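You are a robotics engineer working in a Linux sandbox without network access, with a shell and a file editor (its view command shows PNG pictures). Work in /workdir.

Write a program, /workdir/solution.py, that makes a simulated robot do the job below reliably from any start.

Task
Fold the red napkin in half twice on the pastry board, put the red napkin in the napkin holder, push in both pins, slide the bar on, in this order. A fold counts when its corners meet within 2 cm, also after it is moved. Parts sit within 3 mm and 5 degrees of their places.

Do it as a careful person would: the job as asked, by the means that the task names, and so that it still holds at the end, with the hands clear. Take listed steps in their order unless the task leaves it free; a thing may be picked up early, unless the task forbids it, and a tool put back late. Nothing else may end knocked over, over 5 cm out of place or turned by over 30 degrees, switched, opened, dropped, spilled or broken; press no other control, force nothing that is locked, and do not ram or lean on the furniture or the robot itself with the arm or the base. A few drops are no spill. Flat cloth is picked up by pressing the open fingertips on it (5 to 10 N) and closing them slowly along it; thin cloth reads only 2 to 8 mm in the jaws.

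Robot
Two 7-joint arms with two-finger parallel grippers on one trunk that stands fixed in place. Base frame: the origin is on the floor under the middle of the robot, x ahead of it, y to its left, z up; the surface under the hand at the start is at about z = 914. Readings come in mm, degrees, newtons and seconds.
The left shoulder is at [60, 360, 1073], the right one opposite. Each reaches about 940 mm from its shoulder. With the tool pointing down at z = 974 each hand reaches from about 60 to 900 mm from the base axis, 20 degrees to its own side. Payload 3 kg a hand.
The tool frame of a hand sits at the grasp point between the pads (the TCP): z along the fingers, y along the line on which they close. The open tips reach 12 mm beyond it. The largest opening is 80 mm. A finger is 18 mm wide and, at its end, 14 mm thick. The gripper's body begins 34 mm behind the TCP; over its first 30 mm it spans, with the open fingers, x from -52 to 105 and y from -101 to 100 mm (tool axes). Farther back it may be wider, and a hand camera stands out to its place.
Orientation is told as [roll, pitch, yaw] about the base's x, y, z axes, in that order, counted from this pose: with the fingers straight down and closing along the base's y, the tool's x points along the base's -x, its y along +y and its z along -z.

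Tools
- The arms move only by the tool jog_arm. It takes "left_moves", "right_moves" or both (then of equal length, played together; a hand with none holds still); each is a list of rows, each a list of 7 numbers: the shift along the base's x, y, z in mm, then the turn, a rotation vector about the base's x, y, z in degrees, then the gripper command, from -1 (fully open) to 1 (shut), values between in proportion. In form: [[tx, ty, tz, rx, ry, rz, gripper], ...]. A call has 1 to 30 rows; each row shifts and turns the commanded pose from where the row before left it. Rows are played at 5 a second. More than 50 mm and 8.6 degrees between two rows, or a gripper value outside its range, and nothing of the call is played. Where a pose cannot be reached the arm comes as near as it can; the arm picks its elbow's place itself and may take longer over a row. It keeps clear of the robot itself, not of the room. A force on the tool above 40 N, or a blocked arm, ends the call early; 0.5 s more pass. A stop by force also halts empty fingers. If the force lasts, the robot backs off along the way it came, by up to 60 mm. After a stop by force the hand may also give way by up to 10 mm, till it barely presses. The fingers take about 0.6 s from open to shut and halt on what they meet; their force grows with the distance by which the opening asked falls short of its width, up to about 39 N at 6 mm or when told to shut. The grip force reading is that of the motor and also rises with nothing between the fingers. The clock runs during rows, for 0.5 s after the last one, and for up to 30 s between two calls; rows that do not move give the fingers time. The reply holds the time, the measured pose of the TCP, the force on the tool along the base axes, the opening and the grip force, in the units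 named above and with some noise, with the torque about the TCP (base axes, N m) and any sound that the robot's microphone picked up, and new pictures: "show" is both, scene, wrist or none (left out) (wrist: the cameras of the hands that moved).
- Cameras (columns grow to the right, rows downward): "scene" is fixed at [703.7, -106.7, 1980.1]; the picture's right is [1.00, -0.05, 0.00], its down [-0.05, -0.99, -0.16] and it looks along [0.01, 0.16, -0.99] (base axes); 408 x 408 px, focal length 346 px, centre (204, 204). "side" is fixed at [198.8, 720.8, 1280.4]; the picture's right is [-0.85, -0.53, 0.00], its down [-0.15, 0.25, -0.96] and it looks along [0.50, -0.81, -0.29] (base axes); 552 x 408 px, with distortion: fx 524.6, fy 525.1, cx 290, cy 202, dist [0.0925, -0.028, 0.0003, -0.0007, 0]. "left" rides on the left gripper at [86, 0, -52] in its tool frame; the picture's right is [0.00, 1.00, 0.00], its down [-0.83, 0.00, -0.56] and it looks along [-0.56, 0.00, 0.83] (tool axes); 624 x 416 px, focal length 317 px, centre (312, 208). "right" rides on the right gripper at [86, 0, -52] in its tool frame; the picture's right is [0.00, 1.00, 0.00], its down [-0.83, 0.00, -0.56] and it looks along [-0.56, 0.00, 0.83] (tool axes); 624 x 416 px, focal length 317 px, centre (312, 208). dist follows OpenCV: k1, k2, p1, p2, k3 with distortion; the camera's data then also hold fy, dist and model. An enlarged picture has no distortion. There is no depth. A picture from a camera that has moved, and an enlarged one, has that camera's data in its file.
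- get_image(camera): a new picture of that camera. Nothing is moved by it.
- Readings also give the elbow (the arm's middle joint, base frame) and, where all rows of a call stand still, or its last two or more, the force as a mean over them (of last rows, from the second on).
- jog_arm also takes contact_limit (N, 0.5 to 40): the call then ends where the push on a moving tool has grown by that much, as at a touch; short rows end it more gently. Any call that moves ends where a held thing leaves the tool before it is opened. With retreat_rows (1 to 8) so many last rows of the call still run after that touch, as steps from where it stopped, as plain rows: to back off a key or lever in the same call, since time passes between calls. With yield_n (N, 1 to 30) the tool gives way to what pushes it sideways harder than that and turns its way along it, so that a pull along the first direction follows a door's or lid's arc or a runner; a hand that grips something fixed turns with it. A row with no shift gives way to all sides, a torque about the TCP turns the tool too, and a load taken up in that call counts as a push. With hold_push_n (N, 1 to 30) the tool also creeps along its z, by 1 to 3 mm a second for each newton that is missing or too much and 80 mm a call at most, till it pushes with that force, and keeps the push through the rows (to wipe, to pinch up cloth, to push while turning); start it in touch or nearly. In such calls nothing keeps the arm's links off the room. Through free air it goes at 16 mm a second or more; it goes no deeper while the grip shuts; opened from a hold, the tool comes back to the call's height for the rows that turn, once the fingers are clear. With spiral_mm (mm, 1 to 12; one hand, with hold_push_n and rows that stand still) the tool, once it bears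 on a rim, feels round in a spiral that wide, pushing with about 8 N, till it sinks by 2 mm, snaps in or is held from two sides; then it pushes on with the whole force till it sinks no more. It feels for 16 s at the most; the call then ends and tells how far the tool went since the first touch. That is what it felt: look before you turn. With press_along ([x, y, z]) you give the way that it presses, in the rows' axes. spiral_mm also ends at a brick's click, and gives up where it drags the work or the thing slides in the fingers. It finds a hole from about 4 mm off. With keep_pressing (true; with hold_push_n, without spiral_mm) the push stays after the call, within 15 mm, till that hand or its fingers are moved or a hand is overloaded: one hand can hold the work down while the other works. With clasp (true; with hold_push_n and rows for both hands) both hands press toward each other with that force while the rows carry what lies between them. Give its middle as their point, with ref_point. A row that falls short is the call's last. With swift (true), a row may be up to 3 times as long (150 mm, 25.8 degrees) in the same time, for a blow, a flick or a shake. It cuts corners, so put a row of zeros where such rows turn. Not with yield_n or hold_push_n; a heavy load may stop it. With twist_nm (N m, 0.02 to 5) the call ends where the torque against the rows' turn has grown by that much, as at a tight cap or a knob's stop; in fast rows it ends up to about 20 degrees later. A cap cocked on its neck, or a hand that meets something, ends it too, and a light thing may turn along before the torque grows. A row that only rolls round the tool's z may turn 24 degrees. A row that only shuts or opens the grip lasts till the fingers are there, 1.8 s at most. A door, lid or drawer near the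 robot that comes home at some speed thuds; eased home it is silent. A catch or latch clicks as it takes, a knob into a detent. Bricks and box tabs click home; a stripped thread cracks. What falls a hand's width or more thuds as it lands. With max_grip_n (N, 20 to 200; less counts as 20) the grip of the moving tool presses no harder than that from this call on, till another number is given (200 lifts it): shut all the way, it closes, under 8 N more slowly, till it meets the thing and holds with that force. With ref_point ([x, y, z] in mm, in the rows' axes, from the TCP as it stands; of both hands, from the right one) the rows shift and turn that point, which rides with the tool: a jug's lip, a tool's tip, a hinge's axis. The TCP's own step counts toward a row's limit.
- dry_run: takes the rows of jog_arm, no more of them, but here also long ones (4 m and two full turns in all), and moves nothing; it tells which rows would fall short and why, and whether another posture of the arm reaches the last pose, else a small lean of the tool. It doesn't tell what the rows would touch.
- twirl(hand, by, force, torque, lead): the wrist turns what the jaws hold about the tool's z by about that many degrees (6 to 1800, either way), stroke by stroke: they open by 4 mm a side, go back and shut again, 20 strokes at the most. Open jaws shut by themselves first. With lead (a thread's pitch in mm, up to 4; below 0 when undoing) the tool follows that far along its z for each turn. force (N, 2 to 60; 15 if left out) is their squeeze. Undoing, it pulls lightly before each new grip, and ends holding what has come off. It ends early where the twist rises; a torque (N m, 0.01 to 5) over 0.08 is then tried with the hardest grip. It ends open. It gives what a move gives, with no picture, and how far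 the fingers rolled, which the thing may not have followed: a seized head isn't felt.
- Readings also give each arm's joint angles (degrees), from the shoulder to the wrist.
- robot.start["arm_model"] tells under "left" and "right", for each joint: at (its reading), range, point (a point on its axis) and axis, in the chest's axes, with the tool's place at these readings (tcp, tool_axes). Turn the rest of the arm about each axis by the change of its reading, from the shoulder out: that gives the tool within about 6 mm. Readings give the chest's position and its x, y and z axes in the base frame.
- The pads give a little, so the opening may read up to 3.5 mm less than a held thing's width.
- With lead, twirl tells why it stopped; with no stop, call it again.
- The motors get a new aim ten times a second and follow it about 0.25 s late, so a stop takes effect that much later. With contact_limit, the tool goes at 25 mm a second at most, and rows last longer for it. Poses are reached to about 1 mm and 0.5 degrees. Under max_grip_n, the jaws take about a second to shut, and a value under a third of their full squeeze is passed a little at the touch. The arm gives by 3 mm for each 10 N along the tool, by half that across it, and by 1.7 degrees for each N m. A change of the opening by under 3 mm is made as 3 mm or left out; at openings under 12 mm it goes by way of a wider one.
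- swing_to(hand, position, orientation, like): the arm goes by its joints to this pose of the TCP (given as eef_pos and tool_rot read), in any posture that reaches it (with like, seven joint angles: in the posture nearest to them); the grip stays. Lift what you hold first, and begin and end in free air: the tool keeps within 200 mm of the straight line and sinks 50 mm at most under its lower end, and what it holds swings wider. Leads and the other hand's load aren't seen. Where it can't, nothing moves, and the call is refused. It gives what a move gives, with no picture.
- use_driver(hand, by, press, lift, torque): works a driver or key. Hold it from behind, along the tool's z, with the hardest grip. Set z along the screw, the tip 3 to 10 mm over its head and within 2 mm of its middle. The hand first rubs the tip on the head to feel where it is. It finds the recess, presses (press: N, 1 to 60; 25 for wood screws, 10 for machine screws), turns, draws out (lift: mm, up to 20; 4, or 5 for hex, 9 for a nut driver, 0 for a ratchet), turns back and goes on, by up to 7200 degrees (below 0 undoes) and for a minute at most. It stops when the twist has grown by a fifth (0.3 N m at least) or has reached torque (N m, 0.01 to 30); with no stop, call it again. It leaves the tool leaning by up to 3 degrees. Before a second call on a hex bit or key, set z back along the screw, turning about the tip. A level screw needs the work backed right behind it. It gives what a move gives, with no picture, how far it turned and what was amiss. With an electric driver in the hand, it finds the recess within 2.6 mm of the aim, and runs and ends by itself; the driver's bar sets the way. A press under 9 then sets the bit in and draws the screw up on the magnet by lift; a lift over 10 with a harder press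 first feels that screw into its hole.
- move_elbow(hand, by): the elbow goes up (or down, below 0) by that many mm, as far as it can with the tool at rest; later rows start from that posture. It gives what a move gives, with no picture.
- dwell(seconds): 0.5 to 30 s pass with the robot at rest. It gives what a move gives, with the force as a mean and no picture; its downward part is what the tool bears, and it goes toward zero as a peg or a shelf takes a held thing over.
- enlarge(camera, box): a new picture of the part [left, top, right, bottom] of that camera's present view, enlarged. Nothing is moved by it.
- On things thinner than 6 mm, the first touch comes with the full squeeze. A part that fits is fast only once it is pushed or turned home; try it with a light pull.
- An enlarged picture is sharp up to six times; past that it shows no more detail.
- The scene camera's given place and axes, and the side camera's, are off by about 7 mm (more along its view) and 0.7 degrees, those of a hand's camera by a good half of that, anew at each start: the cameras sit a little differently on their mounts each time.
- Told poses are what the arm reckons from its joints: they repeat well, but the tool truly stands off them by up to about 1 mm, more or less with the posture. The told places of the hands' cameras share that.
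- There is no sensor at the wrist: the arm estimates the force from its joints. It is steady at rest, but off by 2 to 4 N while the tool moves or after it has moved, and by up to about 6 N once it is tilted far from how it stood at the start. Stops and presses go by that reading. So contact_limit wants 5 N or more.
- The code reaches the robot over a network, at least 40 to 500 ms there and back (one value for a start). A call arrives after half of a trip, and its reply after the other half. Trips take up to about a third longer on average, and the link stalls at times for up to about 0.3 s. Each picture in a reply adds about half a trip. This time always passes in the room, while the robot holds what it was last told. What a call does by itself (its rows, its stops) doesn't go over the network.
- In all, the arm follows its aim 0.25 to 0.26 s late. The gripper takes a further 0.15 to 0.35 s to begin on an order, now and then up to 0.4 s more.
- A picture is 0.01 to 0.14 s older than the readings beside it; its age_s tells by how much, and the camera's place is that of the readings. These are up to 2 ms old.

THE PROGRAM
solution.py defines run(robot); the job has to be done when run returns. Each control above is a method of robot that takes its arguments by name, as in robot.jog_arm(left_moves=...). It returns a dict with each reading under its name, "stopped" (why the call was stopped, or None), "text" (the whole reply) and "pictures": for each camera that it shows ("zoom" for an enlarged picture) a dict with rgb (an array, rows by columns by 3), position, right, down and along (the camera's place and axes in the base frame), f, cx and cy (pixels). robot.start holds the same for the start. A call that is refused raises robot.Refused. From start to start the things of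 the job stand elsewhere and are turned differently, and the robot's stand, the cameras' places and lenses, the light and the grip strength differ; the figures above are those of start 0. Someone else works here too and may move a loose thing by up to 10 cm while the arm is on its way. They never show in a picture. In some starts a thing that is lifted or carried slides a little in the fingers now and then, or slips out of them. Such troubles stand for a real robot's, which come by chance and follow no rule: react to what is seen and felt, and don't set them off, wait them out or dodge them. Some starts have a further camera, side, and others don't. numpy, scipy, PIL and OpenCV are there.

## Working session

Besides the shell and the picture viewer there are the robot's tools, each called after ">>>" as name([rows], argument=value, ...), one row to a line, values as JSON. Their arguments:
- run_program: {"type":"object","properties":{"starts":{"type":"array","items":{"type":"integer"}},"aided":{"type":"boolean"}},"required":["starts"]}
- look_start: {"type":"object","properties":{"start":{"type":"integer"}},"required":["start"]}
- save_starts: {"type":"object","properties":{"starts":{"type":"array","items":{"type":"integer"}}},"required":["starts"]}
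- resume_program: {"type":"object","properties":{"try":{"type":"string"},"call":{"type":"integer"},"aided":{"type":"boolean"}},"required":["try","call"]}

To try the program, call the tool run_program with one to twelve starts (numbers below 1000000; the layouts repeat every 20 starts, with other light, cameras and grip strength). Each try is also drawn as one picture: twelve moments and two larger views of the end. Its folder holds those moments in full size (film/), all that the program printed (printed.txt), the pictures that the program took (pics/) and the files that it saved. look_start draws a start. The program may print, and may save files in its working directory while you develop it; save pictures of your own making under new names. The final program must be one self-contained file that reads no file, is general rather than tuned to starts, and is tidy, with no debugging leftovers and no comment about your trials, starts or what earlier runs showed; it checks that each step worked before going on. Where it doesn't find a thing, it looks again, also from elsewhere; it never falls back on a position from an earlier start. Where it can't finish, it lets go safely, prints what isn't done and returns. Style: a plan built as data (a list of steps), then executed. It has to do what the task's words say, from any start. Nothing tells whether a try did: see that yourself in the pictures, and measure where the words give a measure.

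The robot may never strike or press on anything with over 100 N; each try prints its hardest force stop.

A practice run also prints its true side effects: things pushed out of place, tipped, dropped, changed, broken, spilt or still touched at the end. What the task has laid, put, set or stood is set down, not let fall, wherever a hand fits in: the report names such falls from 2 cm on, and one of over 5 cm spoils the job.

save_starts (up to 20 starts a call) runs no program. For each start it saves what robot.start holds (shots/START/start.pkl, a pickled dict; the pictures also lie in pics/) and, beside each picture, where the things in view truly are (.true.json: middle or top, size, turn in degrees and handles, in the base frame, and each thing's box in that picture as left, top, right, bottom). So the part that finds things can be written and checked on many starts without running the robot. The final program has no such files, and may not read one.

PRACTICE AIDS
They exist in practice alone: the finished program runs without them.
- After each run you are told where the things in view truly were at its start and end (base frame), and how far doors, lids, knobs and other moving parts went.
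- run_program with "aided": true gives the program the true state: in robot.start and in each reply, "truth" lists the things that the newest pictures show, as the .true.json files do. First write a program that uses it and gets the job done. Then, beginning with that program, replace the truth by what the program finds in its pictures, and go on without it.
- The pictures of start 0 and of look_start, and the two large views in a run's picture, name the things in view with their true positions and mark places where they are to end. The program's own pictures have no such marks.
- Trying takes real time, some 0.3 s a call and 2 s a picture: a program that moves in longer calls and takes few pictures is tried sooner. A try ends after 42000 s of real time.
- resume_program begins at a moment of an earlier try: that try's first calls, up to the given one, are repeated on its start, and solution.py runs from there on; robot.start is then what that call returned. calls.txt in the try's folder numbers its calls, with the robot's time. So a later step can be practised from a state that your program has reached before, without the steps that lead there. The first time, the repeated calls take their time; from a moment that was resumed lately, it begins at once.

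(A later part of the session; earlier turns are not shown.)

```bash
cd /workdir; cat > truth.py <<'E'
import json,glob
def truth(s):
    out={}
    for f in sorted(glob.glob(f'/workdir/shots/{s}/pics/*.true.json')):
        for t in json.load(open(f))['things']:
            t=dict(t); t.pop('box',None)
            k=json.dumps(t)
            out[k]=t
    return list(out.values())
if __name__=='__main__':
    I=lambda v:','.join(str(int(x)) for x in v)
    for s in range(20):
        o=[]
        for t in sorted(truth(s),key=lambda t:t['name']):
            n=t['name'].split()[-1]
            if 'corners' in t: o.append(f"\n     {t['name']} {' '.join(I(c) for c in t['corners'])} {t['top_z']}")
            elif 'top' in t: o.append(f"{n} {I(t['top'])}/{I(t['size'])}/{t['yaw']:.0f}")
            elif 'size' in t:
                if n=='holder': o.append(I(t['size']))
                elif n=='pin': o.append(f"{n} {I(t['centre'])}/{I(t['size'])}")
                elif n in('stopper','block'): o.append(f"{n} {I(t['centre'][:2])}")
                else: o.append(f"{n} {I(t['centre'])}/{I(t['size'])}/{t['yaw']:.0f}")
            elif s==1: o.append(str(t))
        print(s,'; '.join(o))
E
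python3 truth.py
```

```text
0 stopper 661,253; pin 647,370,946/8,8,56; pin 697,368,946/8,8,56; holder 690,-300,922/210,210/0; 254,226,26; board 809,14,926/350,350/-89; block 672,369; 
     red napkin 612,-124,915 905,-128,927 900,166,927 606,157,915 943.0; bar 666,314,923/254,22,18/-3
1 stopper 661,204; pin 674,372,946/8,8,56; pin 721,354,946/8,8,56; {'name': 'cutlery drawer', 'centre': [736.0, -305.0, 786.0], 'handles': [[511.0, -305.0, 815.0]], 'moves': 'slides', 'axis': [-1.0, 0.0, 0.0], 'now': 0.0, 'shut_open': [0.0, 380.0]}; holder 690,-350,922/210,210/0; 254,226,26; board 807,-32,926/350,350/-87; board 807,-32,920/350,350,12/-87; block 697,363; 
     red napkin 860,-200,927 869,93,927 574,99,915 568,-184,915 940.0; bar 697,271,923/254,22,18/7
2 stopper 661,253; pin 705,397,946/8,8,56; pin 752,413,946/8,8,56; holder 690,-300,922/210,210/0; 254,226,26; board 792,6,926/350,350/-91; board 792,6,920/350,350,12/-91; block 728,405; 
     red napkin 612,-114,927 908,-101,927 887,192,926 593,166,915 943.0; bar 701,310,923/254,22,18/5
3 stopper 661,253; pin 636,402,946/8,8,56; pin 685,391,946/8,8,56; holder 690,-300,922/210,210/0; 254,226,26; board 743,17,926/350,350/-89; board 743,17,920/350,350,12/-89; block 661,397; 
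     red napkin 607,-110,927 902,-123,927 907,171,927 609,171,927 943.0; bar 683,328,923/254,22,18/-3
4 stopper 661,253; pin 613,409,946/8,8,56; pin 654,379,946/8,8,56; holder 690,-300,922/210,210/0; 254,226,26; board 716,43,926/350,350/-91; board 716,43,920/350,350,12/-91; block 634,394; 
     red napkin 568,-133,927 864,-136,926 859,158,927 561,148,927 943.0; bar 689,304,923/254,22,18/2
5 stopper 661,253; pin 602,401,946/8,8,56; pin 646,426,946/8,8,56; holder 690,-300,922/210,210/0; 254,226,26; board 730,24,926/350,350/-93; board 730,24,920/350,350,12/-93; block 624,414; 
     red napkin 573,-108,927 869,-119,927 871,175,927 573,172,927 943.0; bar 722,313,923/254,22,18/5
6 stopper 661,203; pin 705,327,946/8,8,56; pin 747,354,946/8,8,56; holder 690,-350,922/210,210/0; 254,226,26; board 807,-38,926/350,350/-90; board 807,-38,920/350,350,12/-90; block 726,341; 
     red napkin 579,-149,915 873,-154,927 870,140,927 575,132,915 941.0; bar 669,257,923/254,22,18/4
7 stopper 661,203; pin 673,274,946/8,8,56; pin 721,288,946/8,8,56; holder 690,-350,922/210,210/0; 254,226,26; board 784,-22,926/350,350/-93; board 784,-22,920/350,350,12/-93; block 697,281; 
     red napkin 606,-171,927 902,-176,927 898,118,927 602,110,920 943.0; bar 572,313,923/254,22,18/88
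8 stopper 661,254; pin 576,424,946/8,8,56; pin 621,401,946/8,8,56; holder 690,-300,922/210,210/0; 254,226,26; board 794,11,926/350,350/-88; board 794,11,920/350,350,12/-88; block 598,412; 
     red napkin 606,-129,924 901,-144,927 908,150,927 610,152,927 943.0; bar 708,317,923/254,22,18/4
9 pin 677,406,946/8,8,56; pin 722,383,946/8,8,56; holder 690,-300,922/210,210/0; 254,226,26; board 714,13,926/350,350/-91; board 714,13,920/350,350,12/-91; 
     red napkin 887,-144,927 901,149,926 603,159,927 591,-122,927 943.0; bar 822,307,923/254,22,18/4
10 stopper 661,254; pin 622,393,946/8,8,56; pin 671,399,946/8,8,56; holder 690,-300,922/210,210/0; 254,226,26; board 730,17,926/350,350/-88; block 647,396; 
     red napkin 582,-100,927 879,-100,927 871,193,927 573,181,927 943.0; bar 749,328,923/254,22,18/0
11 stopper 661,254; pin 599,405,946/8,8,56; pin 646,389,946/8,8,56; holder 690,-300,922/210,210/0; 254,226,26; board 736,26,926/350,350/-88; board 736,26,920/350,350,12/-88; block 623,397; 
     red napkin 597,-145,927 892,-119,927 858,172,927 563,133,927 943.0; bar 727,319,923/254,22,18/6
12 stopper 661,253; pin 672,322,946/8,8,56; pin 714,348,946/8,8,56; holder 690,-300,922/210,210/0; 254,226,26; board 786,19,926/350,350/-88; board 786,19,920/350,350,12/-88; block 693,335; 
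     red napkin 587,-100,915 880,-105,927 877,189,927 583,181,915 943.0; bar 778,369,923/254,22,18/-91
13 stopper 661,203; pin 646,379,946/8,8,56; pin 696,371,946/8,8,56; holder 690,-350,922/210,210/0; 254,226,26; board 763,-20,926/350,350/-87; board 763,-20,920/350,350,12/-87; block 671,375; 
     red napkin 593,-148,927 889,-161,927 894,132,927 596,133,927 943.0; bar 701,270,923/254,22,18/5
14 stopper 661,203; pin 682,367,946/8,8,56; pin 730,351,946/8,8,56; holder 690,-350,922/210,210/0; 254,226,26; board 817,-31,926/350,350/-89; board 817,-31,920/350,350,12/-89; block 706,359; 
     red napkin 615,-165,915 903,-152,927 886,140,927 592,119,915 942.0; bar 666,273,923/254,22,18/1
15 stopper 661,253; pin 668,390,946/8,8,56; pin 718,389,946/8,8,56; holder 690,-300,922/210,210/0; 254,226,26; board 754,20,926/350,350/-90; board 754,20,920/350,350,12/-90; block 693,390; 
     red napkin 869,-153,927 888,140,927 590,155,927 574,-126,927 943.0; bar 713,332,923/254,22,18/-2
16 stopper 661,253; pin 706,423,946/8,8,56; pin 754,407,946/8,8,56; holder 690,-300,922/210,210/0; 254,226,26; board 787,7,926/350,350/-89; board 787,7,920/350,350,12/-89; block 730,415; 
     red napkin 609,-141,927 905,-123,927 879,169,927 586,139,915 943.0; bar 672,322,923/254,22,18/6
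17 stopper 661,253; pin 608,382,946/8,8,56; pin 654,402,946/8,8,56; holder 690,-300,922/210,210/0; 254,226,26; board 742,14,926/350,350/-91; board 742,14,920/350,350,12/-91; block 631,392; 
     red napkin 612,-99,927 908,-103,927 904,191,927 606,182,927 941.0; bar 728,302,923/254,22,18/1
18 stopper 661,253; pin 636,379,946/8,8,56; pin 686,383,946/8,8,56; holder 690,-300,922/210,210/0; 254,226,26; board 775,18,926/350,350/-87; board 775,18,920/350,350,12/-87; block 661,381; 
     red napkin 599,-110,927 895,-107,927 885,186,927 587,171,927 943.0; bar 697,303,923/254,22,18/-2
19 stopper 661,253; pin 695,401,946/8,8,56; pin 745,399,946/8,8,56; holder 690,-300,922/210,210/0; 254,226,26; board 768,18,926/350,350/-88; board 768,18,920/350,350,12/-88; block 720,400; 
     red napkin 593,-143,927 890,-142,927 880,152,927 582,137,927 943.0; bar 676,331,923/254,22,18/-1
```

```bash
cd /workdir; mkdir -p dev; cat > dev/base.py <<'E'
import math, time, pickle
import numpy as np, cv2
from scipy.spatial.transform import Rotation as Rot
HANDS=("left","right")
DOWN=np.diag([-1.0,1.0,-1.0])
def V(*a): return np.array(a,float)
def rotv(v): return Rot.from_rotvec(np.asarray(v,float),degrees=True).as_matrix()
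def tool(yaw=0.0,lean=0.0,toward=0.0):
    a=math.radians(toward)
    return rotv(lean*V(math.sin(a),-math.cos(a),0))@rotv([0,0,yaw])@DOWN
def grip(mm): return float(np.clip(1-mm/40.0,-1,1))
class Arms:
    def __init__(s,robot):
        s.r=robot; s.last=robot.start
        s.gap={h:(s.last[h+"_finger_gap"] if s.last[h+"_gripper_force"]<8 else 0.0) for h in HANDS}
    def pos(s,h): return V(*s.last[h+"_eef_pos"])
    def rot(s,h): return Rot.from_euler("xyz",s.last[h+"_tool_rot"],degrees=True).as_matrix()@DOWN
    def force(s,h): return V(*s.last[h+"_contact_force"])
    def jog(s,rows,**kw):
        t=time.time()
        s.last=s.r.jog_arm(**{h+"_moves":[[float(x) for x in r] for r in v] for h,v in rows.items()},**kw)
        L=s.last
        print(f"t={L['t']:.1f} real={time.time()-t:.1f} n={len(list(rows.values())[0])}",*[f"| {h[0]} {L[h+'_eef_pos']} {L[h+'_tool_rot']} F{L[h+'_contact_force']} gap {L[h+'_finger_gap']} {L[h+'_gripper_force']}" for h in rows],L['stopped'] or '')
        return L
    def path(s,paths,**kw):
        rows={}
        for h,pts in paths.items():
            p,R=s.pos(h),s.rot(h); rows[h]=[]
            for q,Q in pts:
                rows[h].append([*(q-p),*Rot.from_matrix(Q@R.T).as_rotvec(degrees=True),grip(s.gap[h])]); p,R=q,Q
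        n=len(rows[h])
        for i in range(0,n,30):
            L=s.jog({h:r[i:i+30] for h,r in rows.items()},**kw)
            if L['stopped']: break
        return L
    def go(s,goals,step=40.0,turn=8.0,**kw):
        n=1; d={}
        for h,(q,Q) in goals.items():
            p,R=s.pos(h),s.rot(h)
            Q=R if Q is None else Q
            w=Rot.from_matrix(Q@R.T).as_rotvec(degrees=True)
            d[h]=(p,R,np.asarray(q,float)-p,w)
            n=max(n,math.ceil(np.linalg.norm(d[h][2])/step),math.ceil(np.linalg.norm(w)/turn))
        return s.path({h:[(p+v*k/n,rotv(w*k/n)@R) for k in range(1,n+1)] for h,(p,R,v,w) in d.items()},**kw)
    def jaws(s,gaps,n=1,**kw):
        rows={h:[[0]*6+[grip(s.gap[h]+(g-s.gap[h])*k/n)] for k in range(1,n+1)] for h,g in gaps.items()}
        s.gap.update(gaps)
        return s.jog(rows,**kw)
    def pic(s,cam,name=None,box=None):
        L=s.r.get_image(camera=cam) if box is None else s.r.enlarge(camera=cam,box=box)
        p=L['pictures'][cam if box is None else 'zoom']
        if name:
            cv2.imwrite(name+'.png',p['rgb'][:,:,::-1]); pickle.dump(dict(p,truth=L.get('truth')),open(name+'.pkl','wb'))
        s.seen=L
        return p
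    def true(s,name,L=None):
        return [t for t in (L or s.seen)['truth'] if t['name']==name]
E
cat > dev/e1.py <<'E'
def run(robot):
    A=Arms(robot)
    print([m for m in dir(robot) if not m.startswith('_')])
    A.go({'left':(V(620,345,1030),tool()),'right':(V(590,-300,990),tool())})
    print(A.last['text'])
    A.pic('left','a_left'); print(A.seen.keys()); print(A.seen['text'])
    A.pic('right','a_right')
    p=A.pic('left','a_leftz',[250,100,450,300]); print({k:(v if k!='rgb' else v.shape) for k,v in p.items()})
    p=A.pic('right','a_rightz',[260,130,364,230]); print({k:(v if k!='rgb' else v.shape) for k,v in p.items()})
    p=A.pic('side','a_sidez',[50,290,160,400]); print({k:(v if k!='rgb' else v.shape) for k,v in p.items()})
    p=A.pic('scene','a_scenez',[160,145,305,290]); print({k:(v if k!='rgb' else v.shape) for k,v in p.items()})
    r=robot.dry_run(left_moves=[[0,-200,0,0,0,0,-1],[200,0,-90,0,0,0,-1],[70,0,0,0,0,0,-1]]); print(r)
    A.go({'left':(V(640,130,1030),tool())})
    A.pic('left','b_left')
    A.jaws({'left':30})
    A.go({'left':(V(660,120,950),tool())})
    A.go({'left':(V(660,120,930),tool())},step=3,contact_limit=5)
    print(A.last['text'])
    A.jaws({'left':30},n=4,hold_push_n=7)
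    A.pic('left','c_left')
    A.jaws({'left':0},n=10,hold_push_n=7)
    print(A.last['text'])
    A.pic('left','d_left')
    A.go({'left':(V(680,120,1030),tool())},step=15)
    A.pic('left','e_left')
    A.pic('side','e_side',[100,130,360,330]); print(A.true('red napkin'))
    A.go({'left':(V(780,120,960),tool())},step=15)
    A.jaws({'left':30},n=3)
    A.go({'left':(V(780,120,1060),tool())},step=15)
    A.pic('left','f_left')
    A.pic('side','f_side',[100,130,360,330]); print(A.true('red napkin'))
E
cat dev/base.py dev/e1.py > solution.py
```

```text
(no output)
```

>>> run_program(starts=[0], aided=true)

```text
start 0: the program ran to its end; ended at 27 s after 25 calls; force stops 0; side effects: none; picture: runs/002_start0/film.png
truly, at the start (base frame, mm): red napkin middle [755.0, 17.0, 927.0], its own corners [[606.0, 157.0, 915.0], [612.0, -124.0, 915.0], [905.0, -128.0, 927.0], [900.0, 166.0, 927.0]], 97% lying open; pastry board top [809.0, 14.0, 926.0], turned -89.0 degrees; napkin holder top [690.0, -300.0, 922.0], turned 0.0 degrees; weight bar middle [666.0, 314.0, 923.0], turned -3.0 degrees; brass pin middle [647.0, 370.0, 946.0], turned -92.0 degrees; brass pin middle [697.0, 368.0, 946.0], turned -92.0 degrees; bottle stopper middle [661.0, 253.0, 924.0], turned -174.0 degrees; pin block middle [672.0, 369.0, 924.0], turned -2.0 degrees; napkin holder middle [690.0, -300.0, 927.0], turned 0.0 degrees
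truly, at the end (base frame, mm): red napkin middle [774.0, 35.0, 930.0], its own corners [[737.0, 157.0, 927.0], [609.0, -52.0, 921.0], [893.0, -119.0, 927.0], [886.0, 180.0, 927.0]], 70% lying open; pastry board top [809.0, 14.0, 926.0], turned -89.0 degrees; napkin holder top [690.0, -300.0, 922.0], turned 0.0 degrees; weight bar middle [666.0, 314.0, 923.0], turned -3.0 degrees; brass pin middle [647.0, 370.0, 946.0], turned -92.0 degrees; brass pin middle [697.0, 368.0, 946.0], turned -92.0 degrees; napkin holder middle [690.0, -300.0, 927.0], turned 0.0 degrees; pastry board middle [809.0, 14.0, 920.0], turned -89.0 degrees; bottle stopper middle [661.0, 253.0, 924.0], turned -174.0 degrees; cutlery drawer middle [736.0, -255.0, 786.0], slid to 0.0 (shut 0.0, open 380.0); towel drawer middle [737.0, 172.0, 787.0], slid to 0.0 (shut 0.0, open 380.0); pin block middle [672.0, 369.0, 924.0], turned -2.0 degrees; tea towel middle [960.0, 501.0, 917.0], its own corners [[793.0, 615.0, 915.0], [795.0, 611.0, 917.0], [802.0, 612.0, 918.0], [807.0, 612.0, 920.0]], 27% lying open
truly, parts that move: cutlery drawer slides from 0 (shut) to 380 (open) mm: 0 at the start, 0 to 0 on the way, 0 at the end; towel drawer slides from 0 (shut) to 380 (open) mm: 0 at the start, 0 to 0 on the way, 0 at the end; wrap drawer slides from 0 (shut) to 380 (open) mm: 0 at the start, 0 to 0 on the way, 0 at the end
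ight_finger_gap: 80.0
right_gripper_force: 0.0
right_joint angles: [7.0, 3.2, -0.4, 127.3, 0.0, 49.5, 6.5]
right_elbow: [160.0, -348.8, 1384.1]
left joints allow a turn about the tool's z of: [260.0, -100.0]
chest position: [0.0, -0.1, 1073.0]
chest axes: [[1.0, 0.0, 0.0], [0.0, 1.0, 0.0], [0.0, 0.0, 1.0]]
stopped in row 5 (left hand): the force on the tool changed by as much as was asked; the commanded pose now lies on the row's line, as far along as the tool got
t=12.3 real=8.3 n=4 | l [660.0, 120.0, 939.8] [0.1, -0.2, 0.0] F[-2.1, 2.9, 6.9] gap 29.8 0.3 
t=17.4 real=36.3 n=10 | l [660.7, 119.6, 939.7] [0.1, -0.4, 0.4] F[-0.3, 2.9, 7.0] gap 1.3 39.2 
t: 17.4
left_eef_pos: [660.7, 119.6, 939.7]
left_tool_rot: [0.1, -0.4, 0.4]
left_contact_force: [-0.3, 2.9, 7.0]
left_mean force: [-0.73, 2.91, 7.02]
left_wrist_torque: [-0.27, -0.04, -0.08]
left_finger_gap: 1.3
left_gripper_force: 39.2
left_joint angles: [13.6, 25.2, 9.1, 104.2, -5.3, 50.7, 25.7]
left_elbow: [258.9, 297.8, 1324.0]
right_eef_pos: [590.1, -299.5, 990.2]
right_tool_rot: [0.0, 0.0, 0.0]
right_contact_force: [0.2, 0.1, 0.1]
right_mean force: [0.27, 0.02, 0.09]
right_wrist_torque: [-0.01, 0.09, -0.05]
right_finger_gap: 80.0
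right_gripper_force: 0.0
right_joint angles: [7.0, 3.2, -0.4, 127.3, 0.0, 49.5, 6.5]
right_elbow: [160.0, -348.8, 1384.1]
left joints allow a turn about the tool's z of: [260.0, -100.0]
chest position: [-0.1, -0.1, 1073.0]
chest axes: [[1.0, 0.0, 0.0001], [0.0, 1.0, 0.0], [-0.0001, 0.0, 1.0]]
t=19.9 real=24.0 n=7 | l [679.9, 121.4, 1025.8] [0.1, 0.4, -0.1] F[-1.5, 3.0, 0.8] gap 1.3 39.5 
[{'name': 'red napkin', 'centre': [753.0, 32.0, 944.0], 'corners': [[894.0, -117.0, 927.0], [874.0, 181.0, 927.0], [649.0, 131.0, 983.0], [599.0, -86.0, 915.0]], 'top_z': 1024.0, 'own_corners': [[644.0, 126.0, 955.0], [599.0, -86.0, 915.0], [894.0, -117.0, 927.0], [874.0, 181.0, 927.0]], 'lies_open': 0.79}]
t=22.7 real=17.0 n=8 | l [779.4, 118.6, 961.0] [-0.3, 0.1, -0.2] F[-1.8, 2.6, 0.3] gap 1.3 38.9 
t=24.6 real=10.1 n=3 | l [779.4, 118.9, 960.5] [-0.4, 0.1, -0.1] F[-1.9, 3.3, 0.2] gap 30.4 0.0 
t=26.7 real=4.2 n=7 | l [780.4, 121.0, 1059.7] [0.1, 0.1, -0.1] F[-1.3, 2.1, 0.4] gap 30.4 0.0 
[{'name': 'red napkin', 'centre': [774.0, 35.0, 930.0], 'corners': [[609.0, -52.0, 921.0], [893.0, -119.0, 927.0], [886.0, 180.0, 927.0], [737.0, 157.0, 927.0]], 'top_z': 952.0, 'own_corners': [[737.0, 157.0, 927.0], [609.0, -52.0, 921.0], [893.0, -119.0, 927.0], [886.0, 180.0, 927.0]], 'lies_open': 0.7}]
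```

```bash
cd /workdir; ls -R runs/002_start0 | head -70; head -c 6000 runs/002_start0/printed.txt | cut -c1-900 | grep -v "^right_\|^chest\|^left_"; cat runs/002_start0/calls.txt | cut -c1-150 | head
```

```text
runs/002_start0:
a_left.pkl
a_left.png
a_leftz.pkl
a_leftz.png
a_right.pkl
a_right.png
a_rightz.pkl
a_rightz.png
a_scenez.pkl
a_scenez.png
a_sidez.pkl
a_sidez.png
b_left.pkl
b_left.png
c_left.pkl
c_left.png
calls.txt
d_left.pkl
d_left.png
e_left.pkl
e_left.png
e_side.pkl
e_side.png
f_left.pkl
f_left.png
f_side.pkl
f_side.png
film
film.png
pics
printed.txt
solution.py

runs/002_start0/film:
00_0s.png
01_0s.png
02_6s.png
03_6s.png
04_12s.png
05_12s.png
06_17s.png
07_17s.png
08_23s.png
09_23s.png
10_27s.png
11_27s.png

runs/002_start0/pics:
000_left.json
000_left.png
000_right.json
000_right.png
000_scene.json
000_scene.png
000_side.json
000_side.png
002_left.json
002_left.png
003_right.json
003_right.png
004_zoom.json
004_zoom.png
005_zoom.json
005_zoom.png
006_zoom.json
006_zoom.png
007_zoom.json
007_zoom.png
011_left.json
['Refused', 'start']
t=2.4 real=4.0 n=8 | l [619.7, 345.2, 1029.3] [0.0, 0.0, -0.1] F[-0.6, 3.4, 1.2] gap 80.0 0.1 | r [590.5, -300.1, 989.5] [0.0, 0.1, 0.0] F[0.3, -0.2, -0.8] gap 80.0 0.1 
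t: 2.4
left joints allow a turn about the tool's z of: [210.0, -110.0]
right joints allow a turn about the tool's z of: [110.0, -210.0]
dict_keys(['stopped', 'text', 'taken', 'truth', 'pictures'])
taken
{'position': array([ 532. ,  344.6, 1080.6]), 'right': array([-8.e-04,  1.e+00,  0.e+00]), 'down': array([8.261e-01, 6.000e-04, 5.635e-01]), 'along': array([ 5.635e-01,  4.000e-04, -8.261e-01]), 'f': 659.1, 'cx': 233.0, 'cy': 224.6, 'age_s': 0.041, 'rgb': (416, 624, 3)}
{'position': array([ 503.3, -300.3, 1042.2]), 'right': array([-1.1e-03,  1.0e+00, -4.0e-04]), 'down': array([0.8271, 0.0012, 0.5621]), 'along': array([ 5.621e-01,  4.000e-04, -8.271e-01]), 'f': 1318.2, 'cx': 312.0, 'cy': 324.5, 'age_s': 0.037, 'rgb': (416, 624, 3)}
{'position': array([ 198.8,  720.8, 1280.4]), 'right': array([-0.8505, -0.526 ,  0.    ]), 'down': array([-0.1539,  0.2488, -0.9563]), 'along': array([ 0.503 , -0.8133, -0.2925]), 'f': 1990.2, 'cx': 964.0, 'cy': -326.7, 'age_s': 0.099, 'rgb': (411, 552, 3)}
{'position': array([ 703.7, -106.7, 1980.1]), 'right': array([ 0.9987, -0.0502,  0.    ]), 'down': array([-0.0495, -0.9853, -0.1633]), 'along': array([ 0.0082,  0.1631, -0.9866]), 'f': 973.4, 'cx': 123.8, 'cy': 166.0, 'age_s': 0.057, 'rgb': (408, 408, 3)}
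{'stopped': None, 'text': 'left hand would fall short: row 3 (row 3: the arm is stretched; short by 56.0 mm and 0.0 degrees; no clear posture reaches the last pose from here)', 'left hand would fall short': 'row 3 (row 3: the arm is stretched; short by 56.0 mm and 0.0 degrees; no clear posture reaches the last pose from here)', 'truth': [{'name': 'red napkin', 'centre': [755.0, 17.0, 927.0], 'corners': [[612.0, -124.0, 915.0], [905.0, -128.0, 927.0], [900.0, 166.0, 927.0], [606.0, 157.0, 915.0]], 'top_z': 943.0, 'own_corners': [[606.0, 157.0, 915.0], [612.0, -124.0, 915.0], [905.0, -128.0, 927.0], [900.0, 166.0, 927.0]], 'lies_open': 0.97}, {'name': 'pastry board', 'top': [809.0, 14.0, 926.0], 'size': [350.0, 350.0], 'yaw': -89.0}, {'name': 'napkin holder', 'top': [690.0, -300.0, 922.0], 'size': [210.0, 210.0], 'yaw': 0.0}, {'name': 'weight bar', 'centre': [666.0, 314.0, 923.0], 'size': 
t=6.1 real=4.4 n=6 | l [639.9, 129.8, 1031.0] [0.2, 0.0, 0.0] F[-1.1, 2.3, -0.1] gap 80.0 0.1 
t=7.9 real=2.8 n=1 | l [639.9, 129.5, 1030.7] [0.0, 0.0, 0.0] F[-1.5, 1.7, -0.1] gap 29.8 0.1 
t=9.1 real=2.9 n=3 | l [659.9, 119.8, 950.8] [0.0, -0.1, -0.1] F[-0.1, 1.6, 0.7] gap 29.8 0.2 
t=10.8 real=6.2 n=7 | l [659.8, 120.1, 939.9] [0.0, 0.0, 0.0] F[-0.3, 2.0, 0.8] gap 29.8 0.0 stopped in row 5 (left hand): the force on the tool changed by as much as was asked; the commanded pose now lies on the row's line, as far along as the tool got
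t: 10.8
left joints allow a turn about the tool's z of: [260.0, -100.0]
stopped in row 5 (left hand): the force on the tool changed b
1 2.4 s jog_arm
2 2.6 s get_image
3 2.9 s get_image
4 3.1 s enlarge
5 3.4 s enlarge
6 3.7 s enlarge
7 4.0 s enlarge
8 4.2 s dry_run
9 6.1 s jog_arm
10 6.2 s get_image
```

View /workdir/runs/002_start0/film.png

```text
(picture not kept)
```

```bash
cd /workdir; cat > grid.py <<'E'
import sys,cv2,numpy as np,os
out,nc=sys.argv[1],int(sys.argv[2]); fs=sys.argv[3:]
W=int(os.environ.get('W',624)); H=int(os.environ.get('H',W*2//3))
ims=[]
for f in fs:
    im=cv2.imread(f); s=min(W/im.shape[1],H/im.shape[0]); im=cv2.resize(im,None,fx=s,fy=s,interpolation=cv2.INTER_AREA)
    c=np.zeros((H,W,3),np.uint8); c[:im.shape[0],:im.shape[1]]=im[:H,:W]
    lab=os.path.basename(f)[:-4]
    if os.environ.get('D'): lab=f.split('/')[1].split('_')[-1]+' '+lab
    cv2.putText(c,lab,(3,14),0,.5,(0,255,255),1); ims.append(c)
while len(ims)%nc: ims.append(np.zeros((H,W,3),np.uint8))
cv2.imwrite(out,np.vstack([np.hstack(ims[i:i+nc]) for i in range(0,len(ims),nc)]))
E
R=runs/002_start0; python3 grid.py v/g.png 3 $R/{a_left,a_leftz,a_rightz,a_sidez,a_scenez,b_left,c_left,d_left,e_left,e_side,f_left,f_side}.png
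```

```text
(no output)
```

View /workdir/v/g.png

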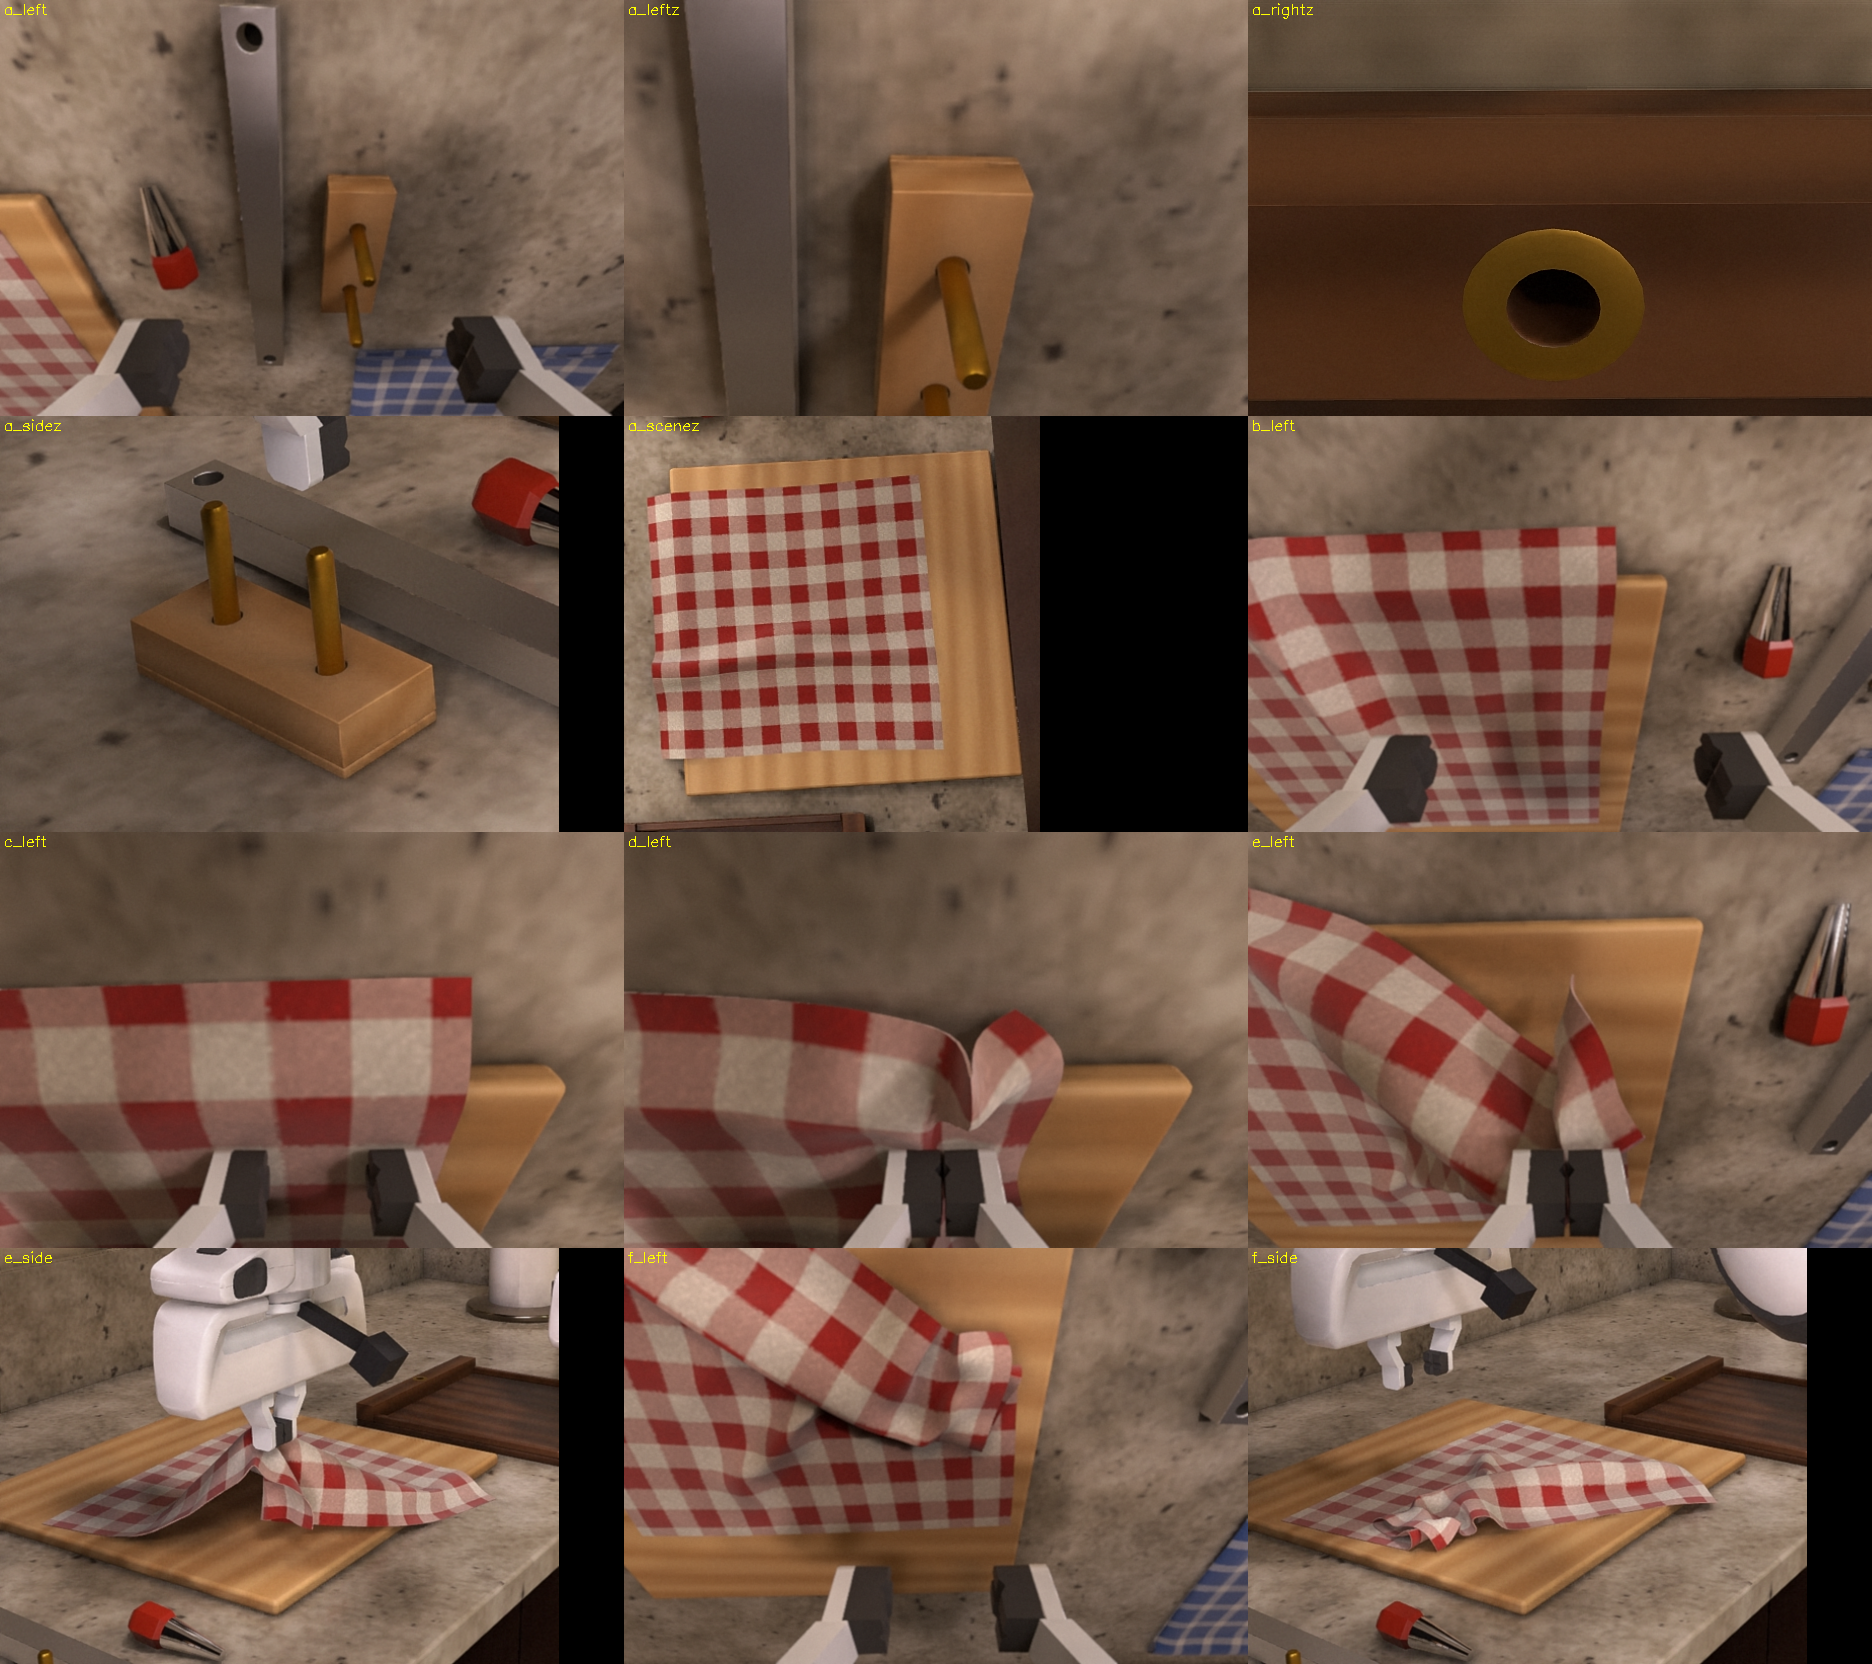

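```bash
cd /workdir; cat >> dev/base.py <<'E'
LAY=[703.7,493.3,529.3,338.8,589.2,563.5,611.8,717.5,719.4,693.0,685.6,684.7,706.6,620.5,635.9,634.1,664.5,664.7,700.5,595.9]
def which(robot):
    return int(np.argmin(np.abs(np.array(LAY)-robot.start['pictures']['scene']['position'][0])))
def unit(v): return np.asarray(v,float)/np.linalg.norm(v)
def proj(p,X):
    d=np.asarray(X,float)-p['position']
    z=d@p['along']
    return np.stack([p['cx']+p['f']*(d@p['right'])/z,p['cy']+p['f']*(d@p['down'])/z],-1)
def boxof(p,lo,hi):
    uv=proj(p,[[x,y,z] for x in(lo[0],hi[0]) for y in(lo[1],hi[1]) for z in(lo[2],hi[2])])
    h,w=p['rgb'].shape[:2]
    a=np.clip(uv.min(0),0,[w,h]); b=np.clip(uv.max(0),0,[w,h])
    return [int(a[0]),int(a[1]),int(b[0]),int(b[1])]
def shot(A,cam,name,lo=(560,-190,915),hi=(920,200,1000)):
    A.pic(cam,name,boxof(A.cams[cam],lo,hi))
    for t in A.true('red napkin'): print('  NAP',name,t['own_corners'],t['top_z'],t['lies_open'])
def named(C):
    C=np.array(C,float); d=C-C.mean(0)
    return {k:C[np.argmax(d[:,0]*a+d[:,1]*b)] for k,(a,b) in dict(nl=(-1,1),nr=(-1,-1),fl=(1,1),fr=(1,-1)).items()}
E
cat > dev/e2.py <<'E'
def run(robot):
    A=Arms(robot); A.cams=robot.start['pictures']; s=which(robot); print('start',s,time.time())
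    C=named(A.true('red napkin',robot.start)[0]['own_corners'])
    # from, opening, inset along travel, inset sideways, yaw at pick, lean at pick, yaw at end, lean at end
    fr,op,ia,ib,y0,l0,y1,l1={3:('f',24,8,18,0,30,0,35),5:('n',30,9,9,-45,0,30,30),10:('f',30,8,10,0,30,0,35),13:('n',24,16,10,-90,0,-90,30)}[s]
    to='n' if fr=='f' else 'f'
    P={};Q={};R0={};R1={}
    for h,sg in zip(HANDS,(1,-1)):
        o='r' if h=='left' else 'l'
        a,b=C[fr+h[0]],C[to+h[0]]
        u=unit(b-a); w=unit(C[fr+o]-a)
        P[h]=a+u*ia+w*ib; Q[h]=b-u*ia+w*max(ib-op/2,2)*0.5
        R0[h]=tool(y0*sg,l0,0); R1[h]=tool(y1*sg,l1,0)
        A.gap[h]=op
    Z=V(0,0,1)
    A.go({h:(P[h]*V(1,1,0)+V(-150,0,1060),R0[h]) for h in HANDS})
    A.go({h:(P[h]+Z*19,R0[h]) for h in HANDS},step=25)
    kw=dict(hold_push_n=7,press_along=[0,0,-1])
    A.jaws({h:op for h in HANDS},n=6,**kw)
    A.pic('left','a_left')
    A.jaws({h:0 for h in HANDS},n=3,**kw)
    A.pic('left','b_left')
    P={h:A.pos(h) for h in HANDS}
    N=24; paths={}
    for h in HANDS:
        q=Q[h]+Z*22; w=Rot.from_matrix(R1[h]@R0[h].T).as_rotvec(degrees=True)
        q[1]=Q[h][1]
        paths[h]=[(P[h]+(q-P[h])*k/N+Z*110*math.sin(math.pi*k/N),rotv(w*k/N)@R0[h]) for k in range(1,N+1)]
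    # never wider than at the pinch
    w0=np.linalg.norm(P['left']-P['right'])
    for k in range(N):
        a,b=paths['left'][k][0],paths['right'][k][0]
        ex=np.linalg.norm(a-b)-w0
        if ex>0: d=unit(a-b)*ex/2; a-=d; b+=d
    A.path({h:paths[h][:15] for h in HANDS})
    shot(A,'side','c_side',hi=(920,200,1080))
    A.path({h:paths[h][15:] for h in HANDS})
    A.pic('left','d_left'); shot(A,'side','d_side')
    A.jaws({h:30 for h in HANDS})
    A.go({h:(A.pos(h)+Z*80,None) for h in HANDS},step=20)
    shot(A,'side','e_side')
    A.go({h:(V(560,sg*200,1130),tool()) for h,sg in zip(HANDS,(1,-1))})
    A.pic('left','f_left'); print(A.true('red napkin'),time.time())
E
cat dev/base.py dev/e2.py > solution.py
```

```text
(no output)
```

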